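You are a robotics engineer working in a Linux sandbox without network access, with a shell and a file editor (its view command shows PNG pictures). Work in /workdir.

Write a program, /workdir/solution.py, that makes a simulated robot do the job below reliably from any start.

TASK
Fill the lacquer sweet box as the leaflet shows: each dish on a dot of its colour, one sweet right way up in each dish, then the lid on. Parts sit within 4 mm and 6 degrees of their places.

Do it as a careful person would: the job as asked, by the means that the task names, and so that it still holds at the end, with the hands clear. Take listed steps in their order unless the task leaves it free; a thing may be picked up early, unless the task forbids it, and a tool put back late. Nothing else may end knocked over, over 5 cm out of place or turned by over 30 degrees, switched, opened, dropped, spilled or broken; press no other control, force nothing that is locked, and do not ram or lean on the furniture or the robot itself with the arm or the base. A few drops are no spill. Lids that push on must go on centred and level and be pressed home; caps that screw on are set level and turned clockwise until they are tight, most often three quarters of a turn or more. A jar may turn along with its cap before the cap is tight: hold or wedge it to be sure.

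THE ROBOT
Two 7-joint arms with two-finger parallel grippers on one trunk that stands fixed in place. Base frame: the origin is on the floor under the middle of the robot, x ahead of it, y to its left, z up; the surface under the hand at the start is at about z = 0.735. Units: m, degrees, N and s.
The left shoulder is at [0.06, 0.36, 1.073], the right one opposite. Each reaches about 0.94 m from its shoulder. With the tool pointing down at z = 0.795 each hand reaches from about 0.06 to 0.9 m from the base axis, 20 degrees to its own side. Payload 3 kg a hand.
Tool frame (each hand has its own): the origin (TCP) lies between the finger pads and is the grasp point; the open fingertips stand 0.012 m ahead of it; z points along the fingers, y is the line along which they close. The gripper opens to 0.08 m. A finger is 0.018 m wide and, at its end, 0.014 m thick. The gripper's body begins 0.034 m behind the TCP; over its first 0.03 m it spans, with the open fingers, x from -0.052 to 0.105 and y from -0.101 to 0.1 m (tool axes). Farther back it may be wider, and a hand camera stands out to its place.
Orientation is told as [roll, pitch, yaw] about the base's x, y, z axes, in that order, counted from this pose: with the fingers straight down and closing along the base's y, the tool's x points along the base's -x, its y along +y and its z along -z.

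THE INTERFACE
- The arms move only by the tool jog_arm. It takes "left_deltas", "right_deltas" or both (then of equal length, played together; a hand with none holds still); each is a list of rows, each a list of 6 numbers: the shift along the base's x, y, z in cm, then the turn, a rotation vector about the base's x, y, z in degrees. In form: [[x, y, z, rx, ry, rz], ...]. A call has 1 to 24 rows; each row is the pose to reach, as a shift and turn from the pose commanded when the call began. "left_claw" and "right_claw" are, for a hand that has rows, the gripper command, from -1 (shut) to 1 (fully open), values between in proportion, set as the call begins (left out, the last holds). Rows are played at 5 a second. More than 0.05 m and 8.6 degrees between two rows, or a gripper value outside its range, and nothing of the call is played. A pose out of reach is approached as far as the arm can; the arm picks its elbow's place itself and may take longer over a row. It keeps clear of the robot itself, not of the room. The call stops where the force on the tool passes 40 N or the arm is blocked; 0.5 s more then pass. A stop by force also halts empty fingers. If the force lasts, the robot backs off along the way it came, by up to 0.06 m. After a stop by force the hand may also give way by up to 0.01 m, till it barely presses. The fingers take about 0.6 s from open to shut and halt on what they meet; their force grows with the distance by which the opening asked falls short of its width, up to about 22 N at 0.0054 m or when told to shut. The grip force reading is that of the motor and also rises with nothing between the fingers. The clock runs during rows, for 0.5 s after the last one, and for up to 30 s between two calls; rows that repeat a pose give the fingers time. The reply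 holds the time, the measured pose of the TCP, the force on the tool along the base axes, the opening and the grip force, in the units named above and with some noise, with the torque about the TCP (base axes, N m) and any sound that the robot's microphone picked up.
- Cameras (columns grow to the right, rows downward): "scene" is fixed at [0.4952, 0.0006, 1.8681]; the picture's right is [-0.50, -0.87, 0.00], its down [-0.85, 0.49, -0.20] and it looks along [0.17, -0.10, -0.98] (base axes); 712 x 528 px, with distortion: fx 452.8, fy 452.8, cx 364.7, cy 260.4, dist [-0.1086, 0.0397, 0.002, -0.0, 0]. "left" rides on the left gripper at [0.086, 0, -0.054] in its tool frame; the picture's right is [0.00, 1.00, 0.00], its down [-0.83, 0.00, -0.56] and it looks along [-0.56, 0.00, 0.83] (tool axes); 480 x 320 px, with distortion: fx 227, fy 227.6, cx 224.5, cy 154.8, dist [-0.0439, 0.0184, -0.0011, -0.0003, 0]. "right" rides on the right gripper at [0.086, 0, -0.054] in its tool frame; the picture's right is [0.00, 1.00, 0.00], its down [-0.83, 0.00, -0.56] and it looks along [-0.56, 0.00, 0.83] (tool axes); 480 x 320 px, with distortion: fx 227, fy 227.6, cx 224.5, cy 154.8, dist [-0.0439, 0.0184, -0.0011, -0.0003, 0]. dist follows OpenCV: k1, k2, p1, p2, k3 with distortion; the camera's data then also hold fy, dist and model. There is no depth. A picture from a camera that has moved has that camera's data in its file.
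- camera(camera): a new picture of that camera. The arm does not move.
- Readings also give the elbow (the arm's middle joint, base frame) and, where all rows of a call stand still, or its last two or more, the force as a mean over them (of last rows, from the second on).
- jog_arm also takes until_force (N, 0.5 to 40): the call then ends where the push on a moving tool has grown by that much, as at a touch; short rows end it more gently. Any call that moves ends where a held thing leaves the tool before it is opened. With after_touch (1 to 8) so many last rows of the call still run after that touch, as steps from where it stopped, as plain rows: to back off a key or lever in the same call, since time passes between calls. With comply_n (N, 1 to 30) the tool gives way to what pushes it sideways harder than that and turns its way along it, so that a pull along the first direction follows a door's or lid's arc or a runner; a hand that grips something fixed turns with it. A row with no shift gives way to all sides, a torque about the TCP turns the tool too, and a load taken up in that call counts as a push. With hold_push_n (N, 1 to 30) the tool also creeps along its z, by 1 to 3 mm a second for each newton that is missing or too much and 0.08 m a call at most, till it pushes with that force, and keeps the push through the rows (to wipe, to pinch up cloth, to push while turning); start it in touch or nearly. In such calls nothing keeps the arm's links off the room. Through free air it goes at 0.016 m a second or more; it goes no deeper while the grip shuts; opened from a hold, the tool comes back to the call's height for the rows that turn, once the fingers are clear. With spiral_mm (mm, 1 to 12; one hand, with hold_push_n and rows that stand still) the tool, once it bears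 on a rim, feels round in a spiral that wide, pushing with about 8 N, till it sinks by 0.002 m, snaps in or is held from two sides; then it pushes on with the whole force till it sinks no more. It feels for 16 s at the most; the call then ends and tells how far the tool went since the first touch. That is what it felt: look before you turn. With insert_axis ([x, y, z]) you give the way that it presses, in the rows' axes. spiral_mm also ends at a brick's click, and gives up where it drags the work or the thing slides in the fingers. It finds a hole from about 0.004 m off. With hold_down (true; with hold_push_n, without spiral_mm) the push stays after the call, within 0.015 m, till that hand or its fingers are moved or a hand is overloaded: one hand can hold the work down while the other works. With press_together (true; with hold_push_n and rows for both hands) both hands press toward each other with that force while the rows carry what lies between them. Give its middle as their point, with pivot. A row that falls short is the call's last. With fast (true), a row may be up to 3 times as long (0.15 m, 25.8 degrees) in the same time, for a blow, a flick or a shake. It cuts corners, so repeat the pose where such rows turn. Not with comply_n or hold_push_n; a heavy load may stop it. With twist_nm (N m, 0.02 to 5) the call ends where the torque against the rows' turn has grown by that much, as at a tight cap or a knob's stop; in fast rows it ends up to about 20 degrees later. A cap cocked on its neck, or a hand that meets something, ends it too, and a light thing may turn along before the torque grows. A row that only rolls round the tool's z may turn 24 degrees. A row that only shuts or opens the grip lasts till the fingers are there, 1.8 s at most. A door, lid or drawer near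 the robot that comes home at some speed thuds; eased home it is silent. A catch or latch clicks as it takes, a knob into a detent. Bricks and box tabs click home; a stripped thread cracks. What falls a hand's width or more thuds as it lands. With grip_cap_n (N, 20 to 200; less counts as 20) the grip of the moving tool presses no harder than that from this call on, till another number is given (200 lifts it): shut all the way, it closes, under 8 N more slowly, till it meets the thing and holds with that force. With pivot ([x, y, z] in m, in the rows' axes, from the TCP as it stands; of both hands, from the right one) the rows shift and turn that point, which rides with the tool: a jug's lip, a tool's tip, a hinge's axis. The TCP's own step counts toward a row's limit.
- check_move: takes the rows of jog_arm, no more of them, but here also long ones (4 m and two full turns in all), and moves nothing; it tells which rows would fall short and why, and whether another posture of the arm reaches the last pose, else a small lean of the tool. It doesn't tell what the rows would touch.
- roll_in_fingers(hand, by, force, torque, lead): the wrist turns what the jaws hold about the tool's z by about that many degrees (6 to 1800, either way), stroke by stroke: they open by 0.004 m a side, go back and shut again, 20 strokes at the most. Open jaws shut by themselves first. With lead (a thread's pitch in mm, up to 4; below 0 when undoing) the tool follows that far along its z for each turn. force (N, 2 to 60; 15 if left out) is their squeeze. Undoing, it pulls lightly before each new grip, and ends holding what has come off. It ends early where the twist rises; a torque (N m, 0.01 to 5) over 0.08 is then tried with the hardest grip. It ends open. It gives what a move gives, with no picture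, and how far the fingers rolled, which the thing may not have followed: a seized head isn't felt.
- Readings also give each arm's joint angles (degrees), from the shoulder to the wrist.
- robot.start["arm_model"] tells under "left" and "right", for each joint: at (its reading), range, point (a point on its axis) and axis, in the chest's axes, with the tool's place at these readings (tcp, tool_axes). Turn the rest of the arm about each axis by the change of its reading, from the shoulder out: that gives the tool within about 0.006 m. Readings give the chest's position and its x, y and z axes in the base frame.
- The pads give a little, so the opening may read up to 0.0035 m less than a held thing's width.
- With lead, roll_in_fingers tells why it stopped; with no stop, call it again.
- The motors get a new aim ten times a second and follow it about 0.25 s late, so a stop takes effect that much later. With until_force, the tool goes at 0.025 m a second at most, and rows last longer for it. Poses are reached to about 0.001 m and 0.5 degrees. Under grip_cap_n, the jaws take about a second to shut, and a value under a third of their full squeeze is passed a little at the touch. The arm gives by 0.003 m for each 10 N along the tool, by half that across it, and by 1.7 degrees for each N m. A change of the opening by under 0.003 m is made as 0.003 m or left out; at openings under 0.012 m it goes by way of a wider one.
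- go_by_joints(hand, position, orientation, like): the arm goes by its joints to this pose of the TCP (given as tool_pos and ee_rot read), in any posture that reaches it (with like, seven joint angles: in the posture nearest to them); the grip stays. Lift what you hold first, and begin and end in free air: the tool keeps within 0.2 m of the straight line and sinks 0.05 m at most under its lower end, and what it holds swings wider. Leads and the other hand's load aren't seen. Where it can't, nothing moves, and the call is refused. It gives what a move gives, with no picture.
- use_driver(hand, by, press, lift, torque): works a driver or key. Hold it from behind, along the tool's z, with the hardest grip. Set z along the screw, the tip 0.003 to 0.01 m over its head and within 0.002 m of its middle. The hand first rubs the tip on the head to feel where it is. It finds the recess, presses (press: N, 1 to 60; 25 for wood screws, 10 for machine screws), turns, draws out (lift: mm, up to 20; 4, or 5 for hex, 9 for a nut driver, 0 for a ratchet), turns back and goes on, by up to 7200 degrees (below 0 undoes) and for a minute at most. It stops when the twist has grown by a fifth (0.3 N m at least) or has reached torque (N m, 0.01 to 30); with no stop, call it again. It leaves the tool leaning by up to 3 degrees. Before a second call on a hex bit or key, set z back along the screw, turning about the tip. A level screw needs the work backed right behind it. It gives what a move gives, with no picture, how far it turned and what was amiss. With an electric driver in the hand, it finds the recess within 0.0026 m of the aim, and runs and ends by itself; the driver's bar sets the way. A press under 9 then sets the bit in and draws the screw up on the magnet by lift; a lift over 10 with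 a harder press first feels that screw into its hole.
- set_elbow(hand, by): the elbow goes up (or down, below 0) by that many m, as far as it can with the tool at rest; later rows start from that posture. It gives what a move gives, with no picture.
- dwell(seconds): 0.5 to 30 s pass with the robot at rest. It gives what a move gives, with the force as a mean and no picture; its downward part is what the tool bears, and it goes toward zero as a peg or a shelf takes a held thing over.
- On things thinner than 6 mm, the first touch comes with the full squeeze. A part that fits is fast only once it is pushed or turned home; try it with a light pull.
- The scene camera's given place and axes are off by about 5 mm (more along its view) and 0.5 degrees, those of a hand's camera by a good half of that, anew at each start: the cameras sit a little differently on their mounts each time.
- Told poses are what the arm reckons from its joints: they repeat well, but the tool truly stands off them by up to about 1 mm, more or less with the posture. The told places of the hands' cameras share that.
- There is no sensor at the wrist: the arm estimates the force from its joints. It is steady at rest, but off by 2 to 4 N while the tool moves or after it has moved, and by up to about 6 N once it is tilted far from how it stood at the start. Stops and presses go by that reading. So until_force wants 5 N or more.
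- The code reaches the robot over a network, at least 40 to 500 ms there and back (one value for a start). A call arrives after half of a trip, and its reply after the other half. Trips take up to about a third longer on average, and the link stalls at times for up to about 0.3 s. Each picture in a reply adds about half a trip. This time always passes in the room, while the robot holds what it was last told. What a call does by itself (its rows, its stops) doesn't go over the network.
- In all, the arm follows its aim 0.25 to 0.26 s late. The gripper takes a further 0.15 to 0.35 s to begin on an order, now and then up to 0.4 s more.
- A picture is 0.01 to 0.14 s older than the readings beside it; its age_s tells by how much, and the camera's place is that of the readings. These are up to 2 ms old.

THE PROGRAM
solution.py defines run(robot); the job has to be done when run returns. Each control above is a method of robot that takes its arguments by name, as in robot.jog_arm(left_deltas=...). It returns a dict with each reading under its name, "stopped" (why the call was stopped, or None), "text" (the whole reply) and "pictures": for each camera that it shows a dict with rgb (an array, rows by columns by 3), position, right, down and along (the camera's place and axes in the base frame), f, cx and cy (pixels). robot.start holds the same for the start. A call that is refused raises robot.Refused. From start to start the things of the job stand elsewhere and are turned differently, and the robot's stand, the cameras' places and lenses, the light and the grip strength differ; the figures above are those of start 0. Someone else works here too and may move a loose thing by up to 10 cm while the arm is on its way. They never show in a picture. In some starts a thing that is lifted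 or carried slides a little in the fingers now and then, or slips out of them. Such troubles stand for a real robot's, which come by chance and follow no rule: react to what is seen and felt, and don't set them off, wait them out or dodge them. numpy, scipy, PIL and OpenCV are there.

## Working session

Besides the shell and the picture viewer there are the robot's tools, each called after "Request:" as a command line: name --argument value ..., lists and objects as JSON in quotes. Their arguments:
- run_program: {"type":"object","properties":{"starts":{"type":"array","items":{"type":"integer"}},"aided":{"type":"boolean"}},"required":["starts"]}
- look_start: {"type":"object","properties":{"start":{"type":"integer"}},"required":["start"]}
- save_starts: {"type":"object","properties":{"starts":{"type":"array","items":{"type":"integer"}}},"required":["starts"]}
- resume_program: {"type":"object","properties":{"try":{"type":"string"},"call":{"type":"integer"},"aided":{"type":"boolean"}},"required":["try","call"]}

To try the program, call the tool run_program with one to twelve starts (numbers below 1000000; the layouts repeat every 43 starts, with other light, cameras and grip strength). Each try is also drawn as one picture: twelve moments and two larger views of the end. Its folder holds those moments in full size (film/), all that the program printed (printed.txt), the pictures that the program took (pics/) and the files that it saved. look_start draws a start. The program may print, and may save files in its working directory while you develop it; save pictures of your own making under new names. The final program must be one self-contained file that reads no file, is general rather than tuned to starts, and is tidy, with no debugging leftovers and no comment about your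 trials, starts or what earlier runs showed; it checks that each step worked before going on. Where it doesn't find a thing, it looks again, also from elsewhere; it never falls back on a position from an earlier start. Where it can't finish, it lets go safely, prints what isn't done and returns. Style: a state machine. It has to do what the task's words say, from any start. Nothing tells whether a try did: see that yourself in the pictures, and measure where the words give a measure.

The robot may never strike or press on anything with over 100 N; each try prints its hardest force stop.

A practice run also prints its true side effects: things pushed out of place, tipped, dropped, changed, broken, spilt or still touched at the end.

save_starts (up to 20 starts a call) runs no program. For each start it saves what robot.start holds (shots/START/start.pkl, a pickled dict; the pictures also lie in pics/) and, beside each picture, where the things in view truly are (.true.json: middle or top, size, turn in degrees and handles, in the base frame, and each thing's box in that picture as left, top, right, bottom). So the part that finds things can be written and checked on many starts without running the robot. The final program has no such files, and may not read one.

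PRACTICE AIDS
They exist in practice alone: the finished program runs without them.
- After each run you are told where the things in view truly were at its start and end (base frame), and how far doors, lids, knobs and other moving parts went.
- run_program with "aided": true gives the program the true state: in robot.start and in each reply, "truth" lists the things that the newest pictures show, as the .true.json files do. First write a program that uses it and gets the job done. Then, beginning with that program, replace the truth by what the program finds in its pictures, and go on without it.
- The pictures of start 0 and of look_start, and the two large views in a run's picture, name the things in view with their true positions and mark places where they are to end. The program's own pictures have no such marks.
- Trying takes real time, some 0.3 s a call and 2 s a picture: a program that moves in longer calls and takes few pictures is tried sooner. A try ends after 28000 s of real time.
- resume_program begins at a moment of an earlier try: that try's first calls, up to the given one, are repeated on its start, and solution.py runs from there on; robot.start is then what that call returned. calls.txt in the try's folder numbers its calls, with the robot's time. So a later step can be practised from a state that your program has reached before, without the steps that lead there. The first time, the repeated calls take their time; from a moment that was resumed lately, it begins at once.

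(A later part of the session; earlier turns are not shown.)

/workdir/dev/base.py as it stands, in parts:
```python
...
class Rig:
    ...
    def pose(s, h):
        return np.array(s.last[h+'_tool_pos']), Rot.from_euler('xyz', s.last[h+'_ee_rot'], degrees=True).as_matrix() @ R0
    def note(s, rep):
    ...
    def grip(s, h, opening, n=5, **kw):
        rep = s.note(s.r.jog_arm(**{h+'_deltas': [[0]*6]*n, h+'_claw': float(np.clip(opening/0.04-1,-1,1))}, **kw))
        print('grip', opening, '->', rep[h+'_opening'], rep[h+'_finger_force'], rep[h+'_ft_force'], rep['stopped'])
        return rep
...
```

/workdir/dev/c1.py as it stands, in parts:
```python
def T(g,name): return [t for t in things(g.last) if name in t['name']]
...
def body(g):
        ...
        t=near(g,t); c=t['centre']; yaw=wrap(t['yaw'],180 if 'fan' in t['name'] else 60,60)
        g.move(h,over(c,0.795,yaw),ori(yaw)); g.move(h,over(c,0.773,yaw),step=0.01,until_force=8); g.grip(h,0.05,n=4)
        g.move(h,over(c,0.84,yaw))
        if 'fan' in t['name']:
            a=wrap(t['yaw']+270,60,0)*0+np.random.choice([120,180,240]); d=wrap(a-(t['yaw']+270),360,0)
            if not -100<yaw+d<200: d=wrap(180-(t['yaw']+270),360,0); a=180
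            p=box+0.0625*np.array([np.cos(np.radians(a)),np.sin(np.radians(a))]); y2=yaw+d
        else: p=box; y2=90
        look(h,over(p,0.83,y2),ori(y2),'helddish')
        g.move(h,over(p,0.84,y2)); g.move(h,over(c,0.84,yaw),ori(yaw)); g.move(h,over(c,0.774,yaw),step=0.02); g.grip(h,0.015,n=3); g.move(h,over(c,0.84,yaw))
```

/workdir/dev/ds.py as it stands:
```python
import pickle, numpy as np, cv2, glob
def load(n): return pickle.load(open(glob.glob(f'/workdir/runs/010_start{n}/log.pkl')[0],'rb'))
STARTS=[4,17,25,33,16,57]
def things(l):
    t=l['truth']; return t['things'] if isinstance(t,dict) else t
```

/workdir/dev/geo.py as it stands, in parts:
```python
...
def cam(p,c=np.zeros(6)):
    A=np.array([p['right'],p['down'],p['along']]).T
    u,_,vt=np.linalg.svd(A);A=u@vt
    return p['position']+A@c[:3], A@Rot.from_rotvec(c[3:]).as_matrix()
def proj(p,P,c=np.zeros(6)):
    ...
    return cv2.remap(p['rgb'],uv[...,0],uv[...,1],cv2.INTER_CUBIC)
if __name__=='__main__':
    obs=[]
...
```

View /tmp/a.png

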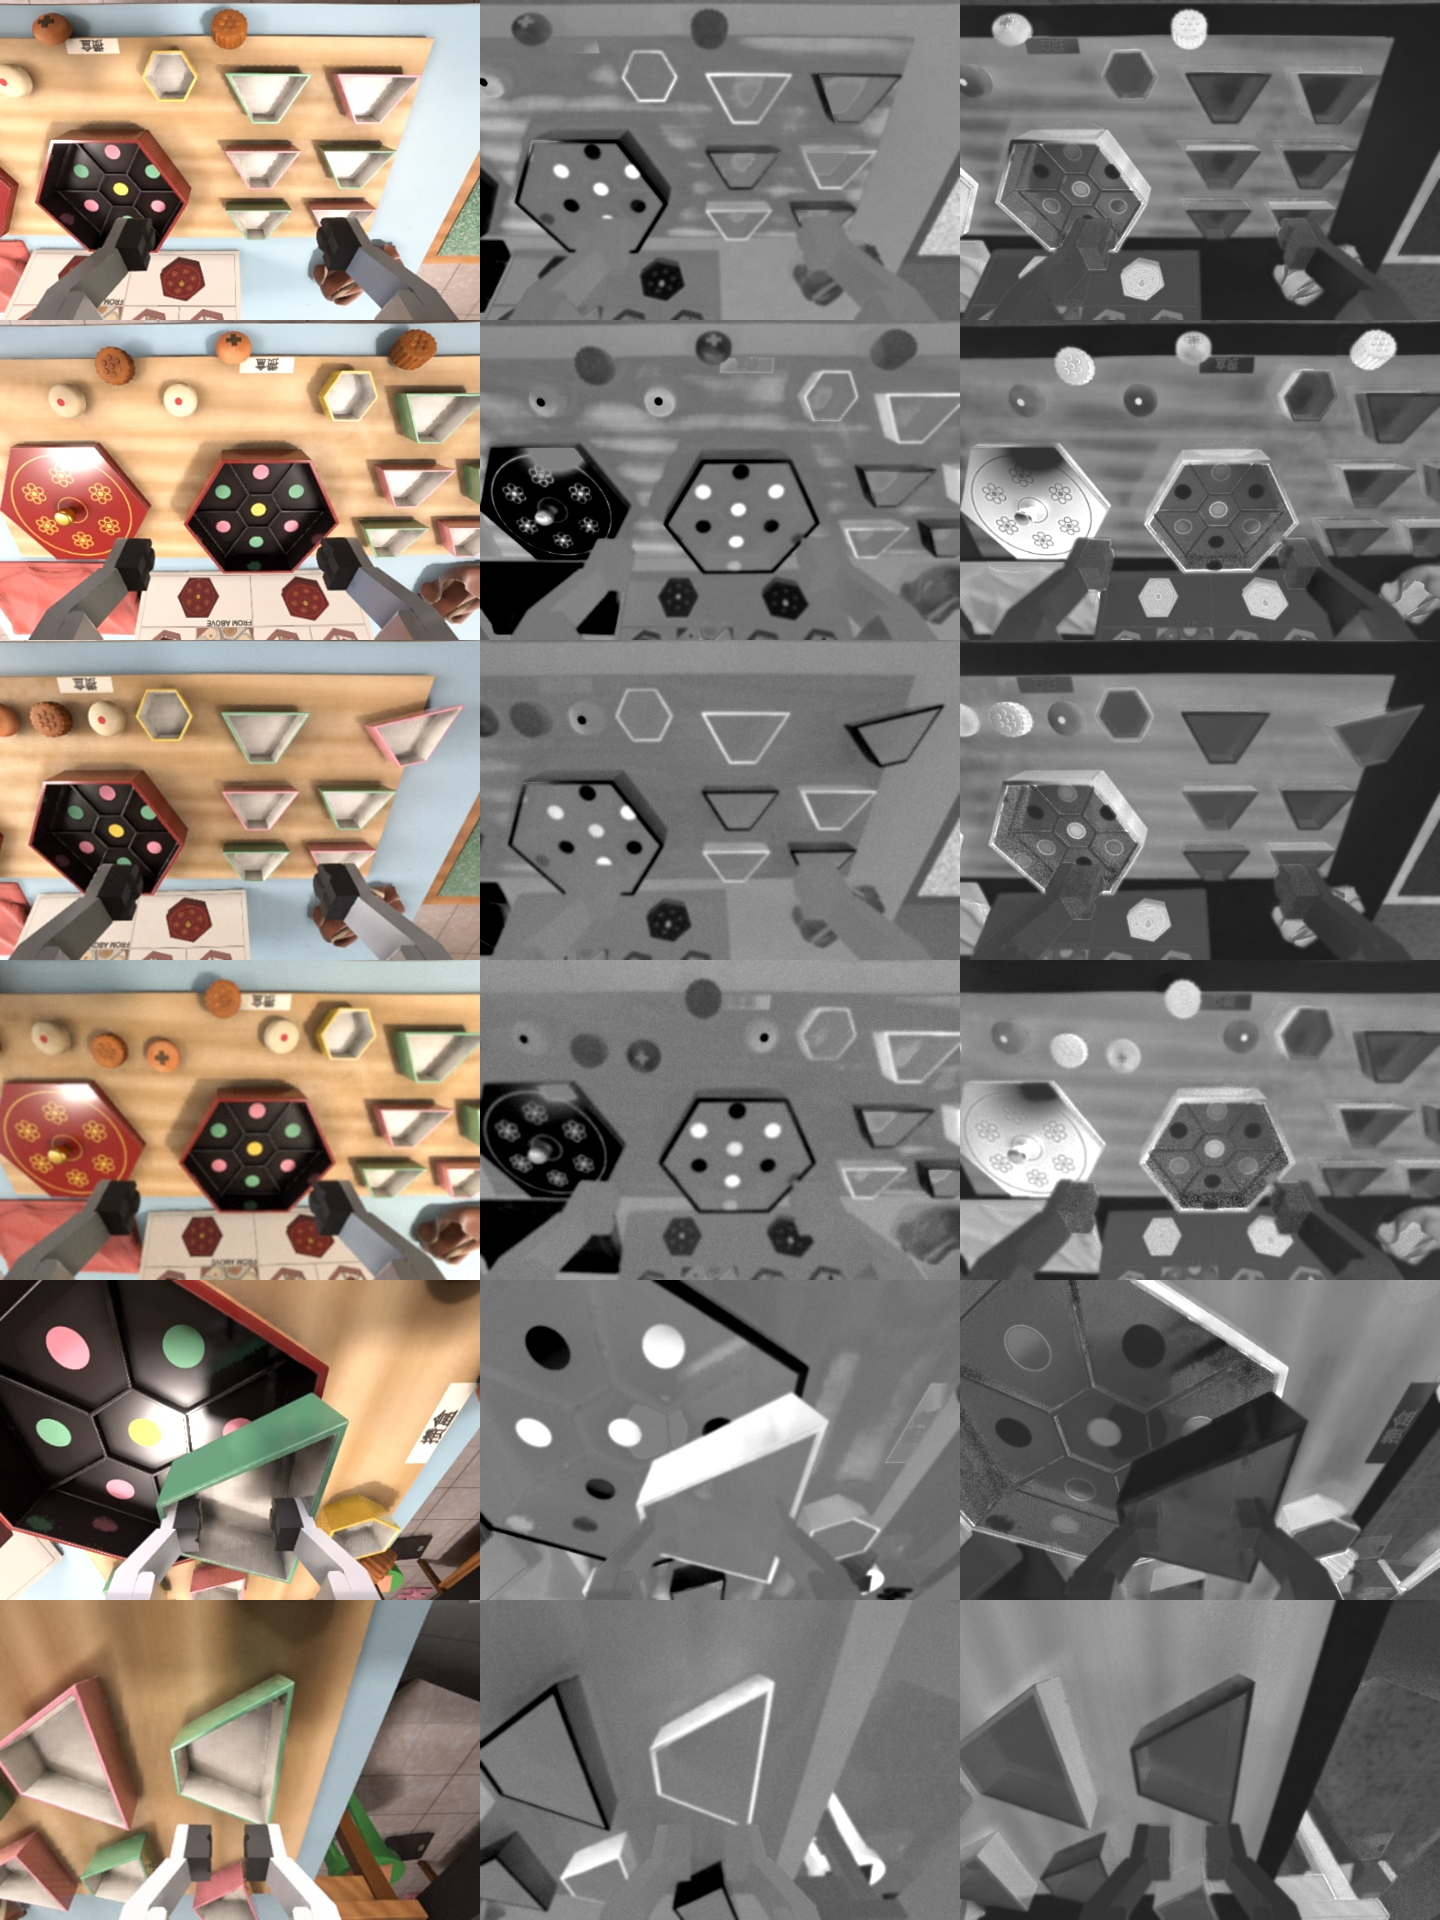

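```bash
cd /workdir; cat > dev/v1.py <<'E'
import numpy as np, cv2
from scipy.spatial.transform import Rotation as Rot
from scipy.optimize import least_squares
R0 = np.diag([-1.0, 1.0, -1.0])
def rz(d): return Rot.from_euler('z', d, degrees=True).as_matrix()
def turn(v): return Rot.from_rotvec(v).as_matrix()
class View:
    def __init__(s,pic,state=None,hand=None,mode='told'):
        s.pic=pic; rgb=pic['rgb'].astype(np.float32); s.rgb=rgb
        R,G,B=rgb[...,0],rgb[...,1],rgb[...,2]
        s.tint=G-0.55*R-0.45*B
        A=np.array([pic['right'],pic['down'],pic['along']]).T; u,_,vt=np.linalg.svd(A); s.A0=u@vt; s.o0=np.array(pic['position'])
        s.tp=np.array(state[hand+'_tool_pos']); s.tR=Rot.from_euler('xyz',state[hand+'_ee_rot'],degrees=True).as_matrix()@R0
        s.opening=state[hand+'_opening']
        if mode=='tool':
            s.o0=s.tp+s.tR@[0.0862,0,-0.0545]
        s.fix(np.zeros(6))
        s.free=np.ones(s.tint.shape,np.uint8)
        for sg in (-1,1):
            h=s.opening/2
            for blk in ([(x,sg*(h+y),z) for x in(-.012,.012) for y in(-.003,.018) for z in(-.012,.016)],
                        [(x,sg*(h+y),-.006) for x in(-.012,.012) for y in(-.003,.018)]+[(x,sg*(h+y),-.045) for x in(-.016,.016) for y in(0.012,.055)]):
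                uv=s.project(s.tp+np.array(blk)@s.tR.T)
                cv2.fillConvexPoly(s.free,cv2.convexHull(np.round(uv).astype(np.int32)),0)
    def fix(s,c):
        s.o=s.o0+s.A0@c[:3]; s.A=s.A0@turn(c[3:])
    def project(s,P):
        p=s.pic;q=(np.asarray(P)-s.o)@s.A; z=np.maximum(q[...,2],1e-3);x=q[...,0]/z;y=q[...,1]/z;k1,k2,p1,p2,_=p['dist'];r=np.minimum(x*x+y*y,4);g=1+k1*r+k2*r*r
        return np.stack([p['f']*(x*g+2*p1*x*y+p2*(r+2*x*x))+p['cx'],p['fy']*(y*g+p1*(r+2*y*y)+2*p2*x*y)+p['cy']],-1)
    def sample(s,ch,uv,border=0):
        uv=np.asarray(uv,np.float32)
        return cv2.remap(ch,uv[...,0],uv[...,1],cv2.INTER_LINEAR,borderValue=border)
    def edges(s,P,T,N,sign,reach,least=3.0):
        uv=s.project(P); t=s.project(P+2e-4*T)-uv; n=np.stack([t[:,1],-t[:,0]],1); n/=np.linalg.norm(n,axis=1,keepdims=True)+1e-12
        n*=np.sign(((s.project(P+2e-4*N)-uv)*n).sum(1,keepdims=True))
        st=np.arange(-reach-2,reach+2.01,0.5); line=uv[:,None]+st[None,:,None]*n[:,None]; tt=np.stack([n[:,1],-n[:,0]],1)[:,None]
        prof=sum(s.sample(s.tint,line+k*tt) for k in(-1,0,1))/3
        free=s.sample(s.free.astype(np.float32),line).min(1)>0.99
        g=(prof[:,:-2]-prof[:,2:])*sign[:,None]; st=st[1:-1]
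        g=cv2.GaussianBlur(g,(7,1),1.0)
        k=np.argmax(g[:,2:-2]*(1-0.3*(st[2:-2]/(reach+1))**2),1)+2; i=np.arange(len(P))
        a,b,c=g[i,k-1],g[i,k],g[i,k+1]
        ok=free&(b>least)&(b>=a)&(b>=c)
        off=st[k]+0.25*(a-c)/np.minimum(a-2*b+c,-1e-6)
        return uv+off[:,None]*n,n,ok,free
def polygon(normals,dist):
    n=np.stack([np.cos(np.radians(normals)),np.sin(np.radians(normals))],1); m=len(n)
    return np.array([np.linalg.solve([n[k-1],n[k]],[dist[k-1],dist[k]]) for k in range(m)]),n
def cup(normals,dist,wall,h,eye,sign,cnt,bottom=True):
    # origin in rim plane
    V,n=polygon(normals,np.array(dist)); W,_=polygon(normals,np.array(dist)-wall); out=[]; m=len(V)
    seen=n@eye[:2]>np.array(dist)
    def seg(a,b,N,c,tag):
        f=np.linspace(0.08,0.92,c)[:,None]; a=np.array(a);b=np.array(b)
        out.append(np.hstack([a+f*(b-a),np.tile(np.r_[(b-a)/np.linalg.norm(b-a),N,sign,tag],(c,1))]))
    for k in range(m):
        j=(k+1)%m; c=cnt[k]
        seg([*W[k],0],[*W[j],0],[*-n[k],0],c,0)
        if not seen[k]: seg([*V[k],0],[*V[j],0],[*n[k],0],c,1)
        elif bottom:
            seg([*V[k],-h],[*V[j],-h],[*n[k],0],c,2)
            if not seen[k-1]: seg([*V[k],-h],[*V[k],0],[*(V[k]-V[j])/np.linalg.norm(V[k]-V[j]),0],6,3)
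            if not seen[j]: seg([*V[j],-h],[*V[j],0],[*(V[j]-V[k])/np.linalg.norm(V[k]-V[j]),0],6,3)
    return np.vstack(out)
def circle(c,r,sign,n=20,tag=4):
    a=np.arange(n)*2*np.pi/n; N=np.stack([np.cos(a),np.sin(a),0*a],1); T=np.stack([-np.sin(a),np.cos(a),0*a],1)
    return np.hstack([np.array(c)+r*N,T,N,np.full((n,1),sign),np.full((n,1),tag)])
E
cat > dev/b1.py <<'E'
import sys; sys.path.insert(0,'dev')
from ds import *; from v1 import *
np.set_printoptions(suppress=True,linewidth=200)
def boxm(d,eye):
    m=[cup(np.arange(6)*60,[d[0]]*6,d[1],0.046,eye,-1,[20]*6,False),circle([0,0,-d[4]],d[3],1)]
    for k in range(6): m.append(circle([d[2]*np.cos(k*np.pi/3),d[2]*np.sin(k*np.pi/3),-d[4]],d[3],1 if k%2==0 else -1))
    return np.vstack(m)
D0=np.array([0.103,0.004,0.0677,0.0115,0.040])
def bundle(L,mode,freed=True,tags=('cal','survey')):
    E=[l for l in L if l['cam']=='right' and l['tag'] in tags]; Vs=[View(l['pic'],l['state'],'right',mode) for l in E]
    b=L[0]['box']; x=np.r_[np.zeros(6),b,0,D0]
    for reach in (14,10,6,3,2,2):
        obs=[]
        for v in Vs:
            v.fix(x[:6]); R=rz(np.degrees(x[8])); t=np.array([x[6],x[7],0.793]); eye=(v.o-t)@R
            m=boxm(x[9:],eye); 
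            uv,n,ok,fr=v.edges(m[:,:3]@R.T+t,m[:,3:6]@R.T,m[:,6:9]@R.T,m[:,9],reach); obs.append((v,eye,uv,n,ok))
        def res(x,parts=False):
            r=[]
            for v,eye,uv,n,ok in obs:
                v.fix(x[:6]); m=boxm(x[9:],eye); R=rz(np.degrees(x[8])); t=np.array([x[6],x[7],0.793])
                r.append((((v.project(m[:,:3]@R.T+t)-uv)*n).sum(1))[ok])
            if parts: return r
            return np.r_[np.concatenate(r),(x[9:]-D0)*(1e2 if freed and reach<4 else 1e6)]
        s=least_squares(res,x,loss='cauchy',f_scale=max(0.3,reach/5),x_scale=1e-3); x=s.x
    return x,[round(float(np.median(np.abs(r))*1.48),2) for r in res(x,True)],b
if __name__=='__main__':
  for st in STARTS:
    L=load(st)
    for mode in ('told','tool'):
        x,r,b=bundle(L,mode)
        print(st,mode,(x[:3]*1e3).round(2),np.degrees(x[3:6]).round(2),'box',((x[6:8]-b)*1e3).round(2),np.degrees(x[8]).round(2),'dims',(x[9:]*1e3).round(2),r)
E
time python3 dev/b1.py
```

```text
4 told [ 0.2  -0.9  -0.14] [-0.42 -0.04  0.07] box [ 1.22 -0.03] -0.05 dims [102.54   4.88  67.91  12.47  39.3 ] [0.47, 0.38, 0.42, 0.25, 0.34, 0.43, 0.24]
4 tool [ 0.08 -0.4  -0.44] [-0.35  0.01  0.04] box [-0.19 -0.09] 0.01 dims [102.55   4.95  67.92  12.47  39.34] [0.51, 0.46, 0.36, 0.26, 0.33, 0.43, 0.26]
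17 told [ 0.8  -4.22 -2.92] [-0.15 -0.06 -0.02] box [0.75 0.47] 0.1 dims [102.43   4.65  67.79  12.17  39.13] [0.24, 0.31, 0.28, 0.29, 0.24, 0.35, 0.26]
17 tool [ 0.89 -4.14 -3.35] [-0.19 -0.08 -0.  ] box [-0.21  0.86] 0.07 dims [102.53   4.69  67.86  12.19  39.12] [0.25, 0.36, 0.29, 0.25, 0.26, 0.33, 0.25]
25 told [-0.88 -1.06  1.21] [-0.08  0.05  0.12] box [ 0.91 -0.28] -0.06 dims [102.46   4.72  67.83  12.22  39.21] [0.23, 0.29, 0.27, 0.22, 0.19, 0.26, 0.21]
25 tool [-0.98 -0.86  0.64] [-0.07  0.05  0.06] box [-0.14 -0.12] -0.0 dims [102.6    4.65  68.01  12.25  39.5 ] [0.24, 0.28, 0.29, 0.31, 0.23, 0.29, 0.24]
33 told [-1.07 -0.99 -2.69] [-0.18  0.2  -0.25] box [-0.91  1.12] -0.03 dims [102.66   4.67  67.89  12.11  39.36] [0.2, 0.25, 0.21, 0.34, 0.23, 0.27, 0.24]
33 tool [-1.06 -0.51 -2.86] [-0.11  0.22 -0.22] box [-0.26 -0.04] -0.05 dims [102.67   4.64  67.91  12.12  39.38] [0.18, 0.23, 0.32, 0.27, 0.23, 0.26, 0.2]
16 told [-5.3  -0.31 -5.3 ] [-0.03 -0.    0.25] box [-0.84  0.46] 0.01 dims [102.59   4.7   67.83  12.2   39.37] [0.37, 0.35, 0.29, 0.34, 0.16, 0.34, 0.21]
16 tool [-5.14  0.36 -5.4 ] [ 0.1  -0.01  0.26] box [-0.3 -0.2] -0.02 dims [102.58   4.72  67.85  12.2   39.43] [0.3, 0.35, 0.47, 0.3, 0.18, 0.3, 0.18]
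57 told [ 5.6  -3.3   0.77] [-0.33 -0.08  0.48] box [-1.38 -0.63] -0.02 dims [102.59   4.72  67.97  12.18  39.37] [0.31, 0.28, 0.32, 0.28, 0.22, 0.4, 0.21]
57 tool [ 5.83 -3.12  0.15] [-0.31 -0.12  0.48] box [-0.16 -0.31] -0.06 dims [102.78   4.67  68.05  12.18  39.43] [0.3, 0.27, 0.31, 0.33, 0.29, 0.29, 0.22]
real	0m47.838s
user	1m18.758s
sys	0m0.418s
```

```bash
cd /workdir; cat > dev/b2.py <<'E'
import sys; sys.path.insert(0,'dev')
from b1 import *
CAL={4:[0.08,-0.4,-0.44,-0.35,0.01,0.04],17:[0.89,-4.14,-3.35,-0.19,-0.08,0],25:[-0.98,-0.86,0.64,-0.07,0.05,0.06],33:[-1.06,-0.51,-2.86,-0.11,0.22,-0.22],16:[-5.14,0.36,-5.4,0.1,-0.01,0.26],57:[5.83,-3.12,0.15,-0.31,-0.12,0.48]}
CAL={k:np.r_[np.array(v[:3])*1e-3,np.radians(v[3:])] for k,v in CAL.items()}
# fan frame: +x = outward (wide side)
def dm(kind,d,eye):
    if kind=='yellow': return cup(np.arange(6)*60,[d[0]]*6,d[2],d[3],eye,1,[12]*6)
    return cup([0,120,180,240],[d[0],d[1],d[0],d[1]],d[2],d[3],eye,1 if kind=='green' else -1,[30,20,10,20])
if __name__=='__main__':
  for st in STARTS:
    L=load(st)
    M=np.array([Rot.from_matrix(View(l['pic'],l['state'],'right').tR.T@View(l['pic'],l['state'],'right').A0).as_rotvec(degrees=True) for l in L if l['cam']=='right'])
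    M2=Rot.from_rotvec(M,degrees=True); print('mount rot',M2.mean().as_matrix().round(4).tolist(),(M2*M2.mean().inv()).as_rotvec(degrees=True).std(0).round(3))
    for i,l in enumerate(L):
        if l['cam']!='right' or l['tag'] not in('dish','helddish'): continue
        v=View(l['pic'],l['state'],'right','tool'); v.fix(CAL[st])
        t=min([t for t in things(l) if 'dish' in t['name']],key=lambda t:np.hypot(*(np.array(t['centre'][:2])-v.tp[:2])))
        kind=t['name'].split()[0]; D0=np.array([0.0305 if kind=='yellow' else 0.0325,0.0315,0.003,0.028]); held=l['tag']=='helddish'
        x=np.r_[t['centre'][:2],t['centre'][2]+0.014,0,0,np.radians(t['yaw']+270),D0]; x0=x.copy()
        def pose(x): return turn([x[3],x[4],0])@rz(np.degrees(x[5])),x[:3]
        for reach in (8,5,3,2,2):
            R,p=pose(x); eye=(v.o-p)@R; m=dm(kind,x[6:],eye)
            uv,n,ok,fr=v.edges(m[:,:3]@R.T+p,m[:,3:6]@R.T,m[:,6:9]@R.T,m[:,9],reach)
            def res(x):
                R,p=pose(x); m=dm(kind,x[6:],eye)
                if len(m)!=len(uv): return np.ones(ok.sum()+7)*9
                w=1e2 if held else 1e6
                return np.r_[((v.project(m[:,:3]@R.T+p)-uv)*n).sum(1)[ok],(x[6:]-D0)*(1e2 if reach<4 and not held else 1e6),(x[2]-x0[2])*w,x[3:5]*w/10]
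            s=least_squares(res,x,loss='linear' if 0 else (lambda z:np.array([np.where(np.arange(len(z))<len(z)-7,np.log1p(z),z),np.where(np.arange(len(z))<len(z)-7,1/(1+z),1),np.where(np.arange(len(z))<len(z)-7,-1/(1+z)**2,0)])),f_scale=max(0.3,reach/5),x_scale=1e-3); x=s.x
        print(st,i,l['tag'],kind,'d',((x[:3]-x0[:3])*1e3).round(2),np.degrees(x[3:6]-x0[3:6]).round(2),'dims',(x[6:]*1e3).round(2),ok.sum(),fr.sum(),round(np.median(np.abs(s.fun))*1.48,2), ('inhand',((x[:3]-v.tp)@v.tR*1e3).round(2),t['tilt'],v.opening) if held else '')
E
OMP_NUM_THREADS=1 python3 dev/b2.py
```

```text
mount rot [[0.0018, -0.8272, -0.5618], [1.0, 0.0011, 0.0016], [-0.0007, -0.5618, 0.8272]] [0.059 0.053 0.041]
4 30 dish yellow d [ 0.01 -0.35  0.  ] [ 0.   -0.    0.09] dims [30.99 31.5   3.38 28.  ] 110 156 0.19 
4 31 dish yellow d [-0.23 -0.33 -0.  ] [ 0.   -0.    0.64] dims [30.43 31.5   2.63 22.36] 94 139 0.26 
4 32 helddish yellow d [-0.19  3.97 -3.08] [ 2.63 -0.22  0.3 ] dims [30.5 31.5  3.  28. ] 37 58 0.41 ('inhand', array([-4.47,  0.26,  0.08]), 1, 0.0297)
4 33 dish green d [ 0.06 -0.16  0.  ] [-0.   -0.   -0.04] dims [32.65 32.19  3.47 28.  ] 134 172 0.17 
4 34 dish green d [ 0.21  0.1  -0.  ] [ 0.   -0.   -0.08] dims [32.29 31.78  2.8  21.2 ] 109 137 0.26 
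4 35 helddish green d [-1.6   2.94 -2.16] [ 2.76 -2.36 -1.62] dims [32.5 31.5  3.  28. ] 75 87 0.43 ('inhand', array([-3.24,  2.  , -0.35]), 0, 0.0332)
mount rot [[0.0006, -0.827, -0.5622], [1.0, 0.0008, -0.0001], [0.0005, -0.5622, 0.827]] [0.041 0.043 0.046]
17 30 dish yellow d [-0.89  0.35 -0.  ] [ 0.   -0.    0.02] dims [30.76 31.5   3.06 14.21] 124 156 0.17 
17 31 dish yellow d [-1.17 -0.02 -0.  ] [-0.   -0.    0.47] dims [30.44 31.5   2.62 21.4 ] 101 127 0.22 
17 32 helddish yellow d [-0.52  4.97 -2.72] [2.64 0.17 0.74] dims [30.5 31.5  3.  28. ] 46 58 0.3 ('inhand', array([-3.27,  0.12,  0.31]), 0, 0.0302)
17 33 dish green d [-0.71  0.68 -0.  ] [0.   0.   0.07] dims [32.44 31.83  3.11 13.81] 146 172 0.1 
17 34 dish green d [-0.91  0.12 -0.  ] [0.   0.   0.08] dims [32.16 31.51  2.67 22.03] 118 126 0.14 
17 35 helddish green d [-3.62  1.48 -2.04] [ 3.22  0.78 -2.34] dims [32.5 31.5  3.  28. ] 66 84 0.23 ('inhand', array([-3.22,  1.66, -0.18]), 0, 0.0335)
mount rot [[-0.0028, -0.827, -0.5623], [1.0, -0.0023, -0.0016], [0.0, -0.5623, 0.827]] [0.036 0.04  0.057]
25 30 dish yellow d [-0.26 -0.56  0.  ] [-0.   -0.    0.15] dims [30.77 31.5   3.   28.  ] 114 156 0.17 
25 31 dish yellow d [-0.37 -0.17 -0.  ] [-0.   -0.    0.57] dims [30.39 31.5   2.53 21.57] 104 129 0.4 
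25 32 helddish yellow d [-0.55  3.41 -2.32] [ 2.6  -0.52  0.66] dims [30.5 31.5  3.  28. ] 50 57 0.31 ('inhand', array([-3.61,  0.43,  0.23]), 0, 0.0286)
25 33 dish green d [-0.01  0.34  0.  ] [ 0.   -0.   -0.01] dims [32.53 31.94  3.09 28.  ] 143 172 0.11 
25 34 dish green d [ 0.14  0.04 -0.  ] [ 0.    0.   -0.03] dims [32.26 31.61  2.7  21.81] 119 131 0.15 
25 35 helddish green d [-2.56  2.74 -1.53] [ 2.4  -2.75 -1.68] dims [32.5 31.5  3.  28. ] 74 89 0.16 ('inhand', array([-1.82,  2.67,  0.43]), 0, 0.032)
mount rot [[-0.0013, -0.8273, -0.5617], [1.0, -0.0006, -0.0014], [0.0008, -0.5617, 0.8273]] [0.087 0.073 0.042]
33 30 dish yellow d [0. 0. 0.] [0. 0. 0.] dims [30.5 31.5  3.  28. ] 0 0 0.0 
33 31 dish yellow d [0. 0. 0.] [0. 0. 0.] dims [30.5 31.5  3.  28. ] 0 0 0.0 
33 32 helddish pink d [  1.19 -29.61   9.7 ] [-3.19 -1.18  1.52] dims [32.5 31.5  3.  28. ] 29 46 0.12 ('inhand', array([-199.74,   47.88,   45.07]), 0, 0.0502)
33 33 dish green d [-0.03  0.54  0.  ] [-0.   -0.   -0.05] dims [32.4  31.81  3.02 28.  ] 137 172 0.1 
33 34 dish green d [-0.05 -0.03 -0.  ] [ 0.   -0.   -0.06] dims [32.14 31.56  2.66 21.79] 110 136 0.16 
33 35 helddish green d [-2.96  3.34 -2.08] [ 3.2  -2.94 -2.07] dims [32.5 31.5  3.  28. ] 72 88 0.22 ('inhand', array([-3.54,  2.65,  0.08]), 0, 0.0334)
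mount rot [[-0.0005, -0.8273, -0.5618], [1.0, -0.0001, -0.0009], [0.0007, -0.5618, 0.8273]] [0.063 0.051 0.063]
16 30 dish yellow d [-0.03 -0.93  0.  ] [-0.   -0.   -0.03] dims [30.62 31.5   2.97 28.  ] 115 156 0.13 
16 31 dish yellow d [-0.12 -0.12 -0.  ] [ 0.   -0.    0.01] dims [30.41 31.5   2.48 22.21] 116 145 0.18 
16 32 helddish yellow d [ 0.92  3.8  -4.37] [3.22 0.89 1.24] dims [30.5 31.5  3.  28. ] 47 60 0.34 ('inhand', array([-3.01, -0.52,  0.96]), 0, 0.0297)
16 33 dish green d [-0.61  0.12 -0.  ] [-0.   -0.    0.32] dims [31.83 31.98  2.63 28.  ] 130 172 0.18 
16 34 dish green d [-0.36 -0.11 -0.  ] [ 0.    0.   -0.09] dims [31.99 31.55  2.65 22.14] 122 138 0.15 
16 35 helddish green d [-2.91  3.63 -2.8 ] [ 2.98 -4.05 -2.21] dims [32.5 31.5  3.  28. ] 75 92 0.25 ('inhand', array([-2.73,  2.72,  1.79]), 1, 0.0333)
mount rot [[-0.0007, -0.8267, -0.5627], [1.0, -0.0006, -0.0004], [0.0, -0.5627, 0.8267]] [0.042 0.063 0.023]
57 30 dish yellow d [0. 0. 0.] [0. 0. 0.] dims [30.5 31.5  3.  28. ] 0 0 0.0 
57 31 dish yellow d [0. 0. 0.] [0. 0. 0.] dims [30.5 31.5  3.  28. ] 0 0 0.0 
57 32 helddish pink d [-0.77  3.45 -2.09] [-1.64 -0.1   1.19] dims [32.5 31.5  3.  28. ] 36 56 0.22 ('inhand', array([-198.65,   45.67,   56.45]), 0, 0.0494)
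57 33 dish green d [-0.18  0.1   0.  ] [-0.   -0.    0.12] dims [32.42 31.86  3.12 28.  ] 138 172 0.16 
57 34 dish green d [-0.03 -0.05 -0.  ] [ 0.   -0.    0.22] dims [32.09 31.42  2.58 21.9 ] 95 126 0.29 
57 35 helddish green d [-2.8   0.1  -2.55] [ 3.64  1.25 -2.59] dims [32.5 31.5  3.  28. ] 61 79 0.23 ('inhand', array([-2.7 ,  1.31,  0.15]), 0, 0.0327)
```

```bash
cd /workdir; python3 - <<'E'
import sys; sys.path.insert(0,'dev')
from ds import *
out=[]
for s,i,(x,y) in [(17,31,(140,90)),(17,11,(330,190)),(25,34,(150,70)),(25,35,(150,110)),(33,34,(20,170)),(17,1,(290,0))]:
    im=load(s)[i]['pic']['rgb'][y:y+120,x:x+150,::-1]
    out.append(cv2.resize(im,(600,480),interpolation=cv2.INTER_CUBIC))
cv2.imwrite('/tmp/a.png',np.vstack([np.hstack(out[:3]),np.hstack(out[3:])]))
E
```

```text
(no output)
```

View /tmp/a.png

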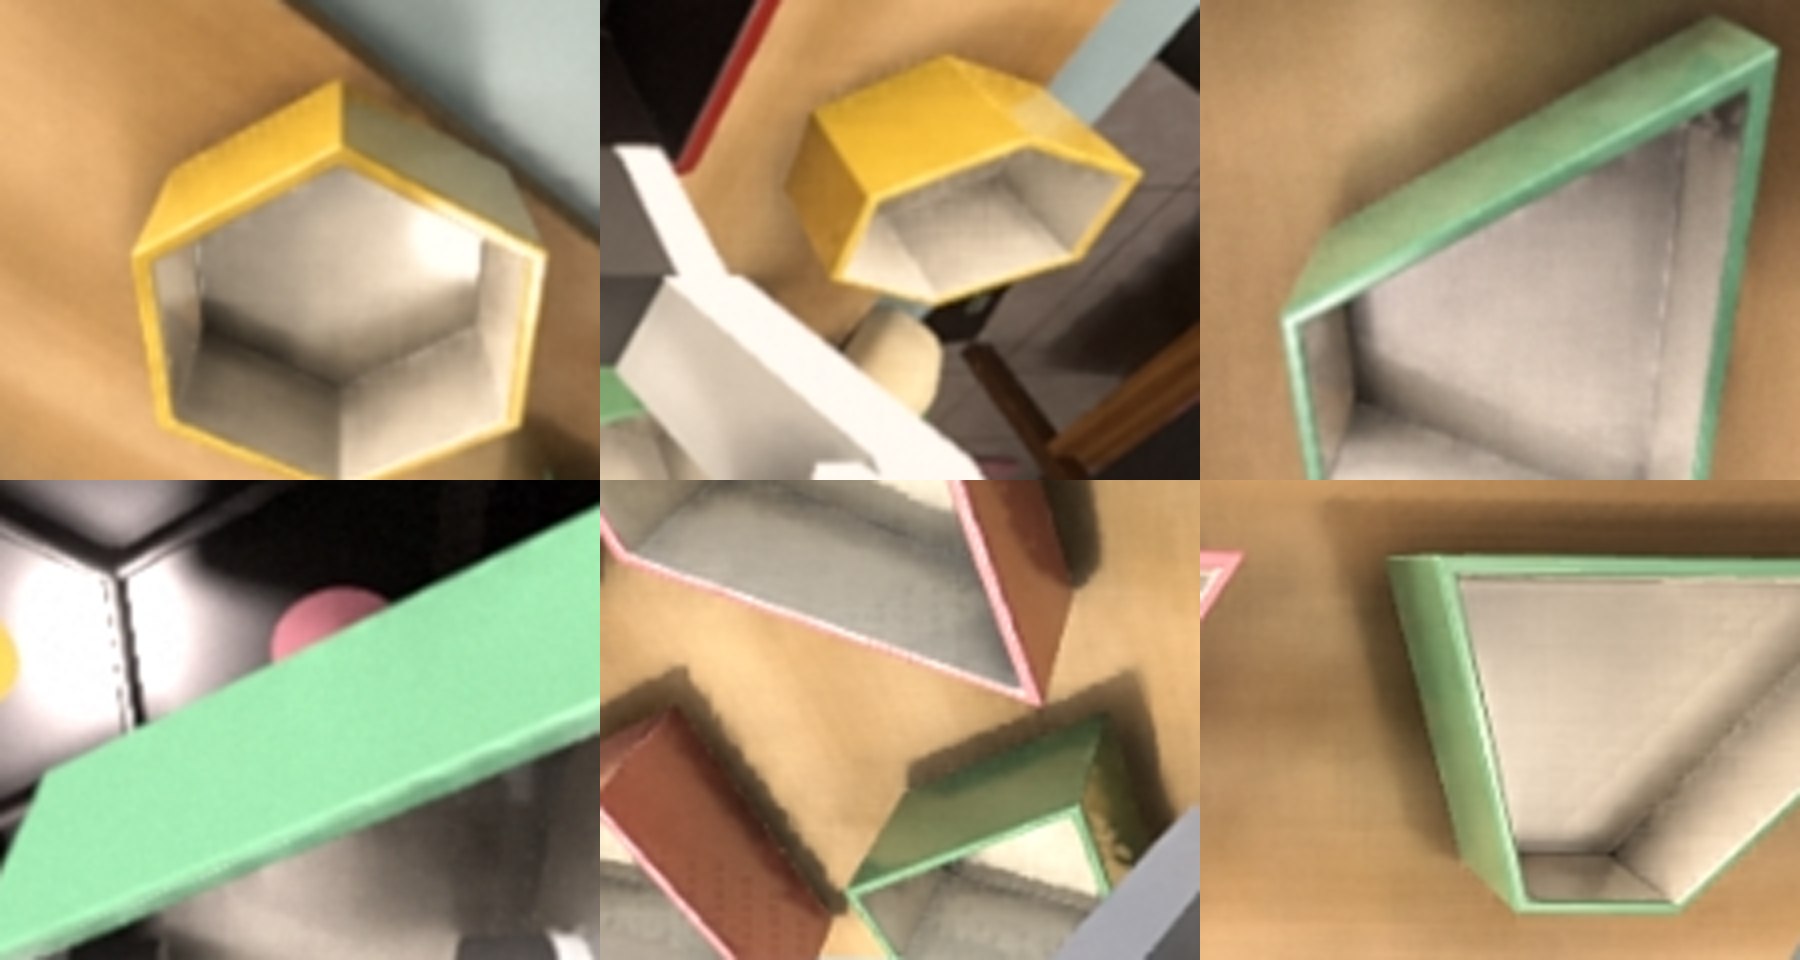

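```bash
cd /workdir; python3 - <<'E'
import re
s=open('dev/v1.py').read()
s=s.replace("def cup(normals,dist,wall,h,eye,sign,cnt,bottom=True):","def cup(normals,dist,wall,h,eye,sign,cnt,bottom=True,inset=0,seen=None):")
s=s.replace("    seen=n@eye[:2]>np.array(dist)\n","    U,_=polygon(normals,np.array(dist)-inset)\n    if seen is None: seen=n@eye[:2]-np.array(dist)>eye[2]*0.003/h\n")
s=s.replace("seg([*V[k],-h],[*V[j],-h]","seg([*U[k],-h],[*U[j],-h]").replace("seg([*V[k],-h],[*V[k],0]","seg([*U[k],-h],[*V[k],0]").replace("seg([*V[j],-h],[*V[j],0]","seg([*U[j],-h],[*V[j],0]")
open('dev/v1.py','w').write(s)
s=open('dev/b2.py').read()
s=s.replace("[d[0]]*6,d[2],d[3],eye,1,[12]*6)","[d[0]]*6,d[2],0.028,eye,1,[12]*6,True,d[3])").replace("d[2],d[3],eye,1 if kind=='green' else -1,[30,20,10,20])","d[2],0.028,eye,1 if kind=='green' else -1,[30,20,10,20],True,d[3])")
s=s.replace("0.0305 if kind=='yellow' else 0.0325,0.0315,0.003,0.028]","0.0304 if kind=='yellow' else 0.0322,0.0315,0.0026,0.003]")
s=s.replace("print('mount rot'","0 and print('mount rot'")
open('dev/b2.py','w').write(s)
E
OMP_NUM_THREADS=1 python3 dev/b2.py
```

```text
4 30 dish yellow d [ 0.02 -0.36  0.  ] [-0.   -0.    0.16] dims [31.01 31.5   3.41  4.72] 134 156 0.19 
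4 31 dish yellow d [-0.25 -0.35  0.  ] [ 0.   -0.    0.62] dims [30.43 31.5   2.64  2.02] 98 139 0.26 
4 32 helddish yellow d [-0.36 -1.42  0.75] [-0.34  1.03 -0.14] dims [30.4 31.5  2.6  3. ] 41 56 0.28 ('inhand', array([ 0.92,  0.45, -3.75]), 1, 0.0297)
4 33 dish green d [ 0.08 -0.19  0.  ] [-0.   -0.   -0.09] dims [32.67 32.17  3.46  4.77] 153 172 0.19 
4 34 dish green d [ 0.21  0.11 -0.  ] [ 0.   -0.   -0.03] dims [32.25 31.68  2.74  2.15] 116 137 0.28 
4 35 helddish green d [ 0.98 -0.15  0.34] [-0.33 -0.7  -0.92] dims [32.2 31.5  2.6  3. ] 63 82 0.42 ('inhand', array([-0.15, -0.58, -2.84]), 0, 0.0332)
17 30 dish yellow d [-0.9   0.31  0.  ] [ 0.   -0.   -0.03] dims [30.8  31.5   3.11  5.33] 135 156 0.16 
17 31 dish yellow d [-1.17 -0.04 -0.  ] [-0.   -0.    0.46] dims [30.46 31.5   2.64  2.43] 103 127 0.24 
17 32 helddish yellow d [-0.6  -0.97  1.46] [-0.38  0.54  0.29] dims [30.4 31.5  2.6  3. ] 44 56 0.16 ('inhand', array([ 2.69,  0.2 , -3.85]), 0, 0.0302)
17 33 dish green d [-0.7   0.65  0.  ] [0.   0.   0.05] dims [32.47 31.87  3.15  5.08] 160 172 0.11 
17 34 dish green d [-0.91  0.11 -0.  ] [0.   0.   0.07] dims [32.17 31.53  2.69  2.17] 125 126 0.13 
17 35 helddish green d [1.22 1.65 1.57] [-1.63 -0.74  0.64] dims [32.2 31.5  2.6  3. ] 60 78 0.18 ('inhand', array([ 0.9 , -0.91, -3.76]), 0, 0.0335)
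25 30 dish yellow d [-0.27 -0.53 -0.  ] [ 0.   -0.    0.15] dims [30.77 31.5   2.99  4.75] 136 156 0.21 
25 31 dish yellow d [-0.36 -0.2  -0.  ] [-0.   -0.    0.48] dims [30.41 31.5   2.57  2.21] 108 130 0.28 
25 32 helddish yellow d [-0.38 -2.17  1.65] [-0.55  0.39  0.47] dims [30.4 31.5  2.6  3. ] 49 54 0.29 ('inhand', array([ 1.97,  0.3 , -3.75]), 0, 0.0286)
25 33 dish green d [0.   0.32 0.  ] [-0.   -0.   -0.05] dims [32.55 31.97  3.12  4.21] 170 172 0.12 
25 34 dish green d [ 0.14  0.06 -0.  ] [ 0.    0.   -0.04] dims [32.25 31.62  2.7   2.1 ] 127 131 0.14 
25 35 helddish green d [ 0.59 -0.73  1.88] [-1.45  0.18  0.81] dims [32.2 31.5  2.6  3. ] 71 83 0.18 ('inhand', array([ 1.63, -0.49, -2.98]), 0, 0.032)
33 30 dish yellow d [0. 0. 0.] [0. 0. 0.] dims [30.4 31.5  2.6  3. ] 0 0 0.0 
33 31 dish yellow d [0. 0. 0.] [0. 0. 0.] dims [30.4 31.5  2.6  3. ] 0 0 0.0 
33 32 helddish pink d [  1.84 -40.09  12.73] [-4.74 -2.53  0.9 ] dims [32.2 31.5  2.6  3. ] 41 48 0.12 ('inhand', array([-189.26,   47.16,   42.06]), 0, 0.0502)
33 33 dish green d [-0.01  0.53  0.  ] [-0.   -0.   -0.07] dims [32.42 31.81  3.04  4.67] 155 172 0.09 
33 34 dish green d [-0.05 -0.06 -0.  ] [ 0.   -0.   -0.06] dims [32.16 31.63  2.7   2.19] 109 136 0.16 
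33 35 helddish green d [ 0.11 -0.45  1.56] [-0.79  0.37  0.54] dims [32.2 31.5  2.6  3. ] 75 84 0.27 ('inhand', array([ 0.25, -0.41, -3.56]), 0, 0.0334)
16 30 dish yellow d [-0.06 -0.91 -0.  ] [ 0.   -0.    0.08] dims [30.64 31.5   2.99  5.14] 133 156 0.16 
16 31 dish yellow d [-0.14 -0.13 -0.  ] [ 0.   -0.   -0.02] dims [30.43 31.5   2.5   2.1 ] 120 145 0.18 
16 32 helddish yellow d [ 1.14 -1.76 -0.05] [-0.32  0.82  1.13] dims [30.4 31.5  2.6  3. ] 50 62 0.22 ('inhand', array([ 2.58, -0.74, -3.33]), 0, 0.0297)
16 33 dish green d [-0.57 -0.01  0.  ] [-0.   -0.    0.16] dims [31.87 32.04  2.7   4.76] 156 172 0.22 
16 34 dish green d [-0.27 -0.09 -0.  ] [ 0.    0.   -0.05] dims [32.08 31.5   2.66  2.05] 128 138 0.17 
16 35 helddish green d [0.47 0.12 0.89] [-1.31 -0.64  0.54] dims [32.2 31.5  2.6  3. ] 77 85 0.33 ('inhand', array([ 0.79, -0.67, -1.89]), 1, 0.0333)
57 30 dish yellow d [0. 0. 0.] [0. 0. 0.] dims [30.4 31.5  2.6  3. ] 0 0 0.0 
57 31 dish yellow d [0. 0. 0.] [0. 0. 0.] dims [30.4 31.5  2.6  3. ] 0 0 0.0 
57 32 helddish pink d [-0.14 -9.73  2.37] [-2.79 -2.56 -0.66] dims [32.2 31.5  2.6  3. ] 40 62 0.16 ('inhand', array([-185.46,   45.04,   52.01]), 0, 0.0494)
57 33 dish green d [-0.16  0.08  0.  ] [-0.   -0.    0.11] dims [32.44 31.86  3.13  4.55] 153 172 0.15 
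57 34 dish green d [-0.   -0.14 -0.  ] [ 0.   -0.    0.15] dims [32.14 31.52  2.64  2.24] 99 126 0.31 
57 35 helddish green d [ 1.98 -0.38  1.36] [-1.56 -0.29  0.45] dims [32.2 31.5  2.6  3. ] 63 80 0.31 ('inhand', array([ 1.69, -0.63, -3.77]), 0, 0.0327)
```

```bash
cd /workdir; for k in 0.0018 0.0021; do sed "s/0.0026,0.003\]/0.0026,$k]/" dev/b2.py > dev/b3.py; OMP_NUM_THREADS=1 python3 dev/b3.py | grep held | grep -v pink; echo; done; python3 - <<'E'
import sys; sys.path.insert(0,'dev')
from b2 import *
L=load(17); l=L[11]; v=View(l['pic'],l['state'],'right','tool'); v.fix(CAL[17]); b=l['box']+[-0.0002,0.0008]
out=[]
for i in (11,10):
  l=L[i]; v=View(l['pic'],l['state'],'right','tool'); v.fix(CAL[17])
  a=(np.arange(900)-450)*0.00024
  X,Y=np.meshgrid(b[0]-a,b[1]-a,indexing='ij'); uv=v.project(np.stack([X,Y,X*0+0.760],-1)).astype(np.float32)
  im=cv2.remap(l['pic']['rgb'],uv[...,0],uv[...,1],cv2.INTER_CUBIC); im=(255*(im/255.)**0.55).astype(np.uint8)[...,::-1].copy()
  def dr(V,col): cv2.polylines(im,[np.round((450-V[:,::-1]/0.00024)*8).astype(np.int32)],True,col,1,cv2.LINE_AA,3)
  dr(polygon(np.arange(6)*60,[0.0304-0.002]*6)[0],(0,255,255))
  for k in range(0,6):
    V=polygon([0,120,180,240],np.array([0.0322,0.03155,0.0322,0.03155])-0.002)[0]+[0.0655,0]; dr(V@rz(60*k)[:2,:2].T,(0,255,0))
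  out.append(im)
cv2.imwrite('/tmp/a.png',np.hstack(out))
E
```

```text
4 32 helddish yellow d [-0.24  0.69 -0.68] [ 0.68  1.35 -0.47] dims [30.4 31.5  2.6  1.8] 37 56 0.3 ('inhand', array([-1.18,  0.32, -2.32]), 1, 0.0297)
4 35 helddish green d [ 0.14  0.78 -0.25] [ 0.35 -0.17 -0.13] dims [32.2 31.5  2.6  1.8] 68 84 0.45 ('inhand', array([-1.08,  0.26, -2.25]), 0, 0.0332)
17 32 helddish yellow d [-0.61  1.34 -0.12] [0.66 0.79 0.29] dims [30.4 31.5  2.6  1.8] 46 56 0.21 ('inhand', array([ 0.37,  0.21, -2.28]), 0, 0.0302)
17 35 helddish green d [-0.46  1.51  0.39] [-0.39  0.08 -0.22] dims [32.2 31.5  2.6  1.8] 71 80 0.32 ('inhand', array([-0.49,  0.05, -2.59]), 0, 0.0335)
25 32 helddish yellow d [-0.43 -0.04  0.21] [0.54 0.38 0.39] dims [30.4 31.5  2.6  1.8] 48 53 0.22 ('inhand', array([-0.16,  0.34, -2.31]), 0, 0.0286)
25 35 helddish green d [-0.37  0.56  0.66] [-0.27 -0.04  0.21] dims [32.2 31.5  2.6  1.8] 78 86 0.21 ('inhand', array([ 0.34,  0.47, -1.76]), 0, 0.032)
33 35 helddish green d [-0.84  0.92  0.34] [ 0.43 -0.08 -0.04] dims [32.2 31.5  2.6  1.8] 81 85 0.28 ('inhand', array([-1.11,  0.54, -2.34]), 0, 0.0334)
16 32 helddish yellow d [ 1.07  0.39 -1.68] [0.83 0.73 1.16] dims [30.4 31.5  2.6  1.8] 50 63 0.25 ('inhand', array([ 0.42, -0.67, -1.72]), 0, 0.0297)
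16 35 helddish green d [-0.37  1.43 -0.23] [-0.11 -0.59  0.17] dims [32.2 31.5  2.6  1.8] 81 88 0.27 ('inhand', array([-0.53,  0.17, -0.77]), 1, 0.0333)
57 35 helddish green d [ 0.31 -0.    0.  ] [-0.03  0.24 -0.58] dims [32.2 31.5  2.6  1.8] 72 79 0.28 ('inhand', array([ 0.04, -0.14, -2.4 ]), 0, 0.0327)

4 32 helddish yellow d [-0.58  0.31 -0.45] [0.58 0.52 0.26] dims [30.4 31.5  2.6  2.1] 42 57 0.33 ('inhand', array([-0.81,  0.66, -2.56]), 1, 0.0297)
4 35 helddish green d [ 0.34 -0.02  0.71] [-0.36  1.62  1.4 ] dims [32.2 31.5  2.6  2.1] 73 82 0.57 ('inhand', array([-0.28,  0.06, -3.21]), 0, 0.0332)
17 32 helddish yellow d [-0.62  0.75  0.27] [0.39 0.76 0.31] dims [30.4 31.5  2.6  2.1] 47 56 0.23 ('inhand', array([ 0.96,  0.21, -2.66]), 0, 0.0302)
17 35 helddish green d [-0.08  1.53  0.58] [-0.4  -0.24 -0.27] dims [32.2 31.5  2.6  2.1] 64 78 0.26 ('inhand', array([-0.17, -0.16, -2.78]), 0, 0.0335)
25 32 helddish yellow d [-0.43 -0.64  0.62] [0.24 0.39 0.37] dims [30.4 31.5  2.6  2.1] 48 53 0.2 ('inhand', array([ 0.43,  0.34, -2.72]), 0, 0.0286)
25 35 helddish green d [-0.13  0.22  0.99] [-0.55  0.05  0.37] dims [32.2 31.5  2.6  2.1] 80 86 0.27 ('inhand', array([ 0.69,  0.23, -2.08]), 0, 0.032)
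33 35 helddish green d [-0.6   0.59  0.59] [ 0.15 -0.04  0.  ] dims [32.2 31.5  2.6  2.1] 80 85 0.29 ('inhand', array([-0.78,  0.29, -2.59]), 0, 0.0334)
16 32 helddish yellow d [ 0.6   0.   -1.71] [ 1.16 -0.71  0.53] dims [30.4 31.5  2.6  2.1] 50 63 0.25 ('inhand', array([ 0.81, -0.2 , -1.69]), 0, 0.0297)
16 35 helddish green d [-0.19  1.12  0.01] [-0.34 -0.55  0.24] dims [32.2 31.5  2.6  2.1] 81 88 0.29 ('inhand', array([-0.22, -0.01, -1.02]), 1, 0.0333)
57 35 helddish green d [ 0.75 -0.27  0.42] [-0.76  0.27 -0.02] dims [32.2 31.5  2.6  2.1] 73 79 0.28 ('inhand', array([ 0.55, -0.12, -2.82]), 0, 0.0327)
```

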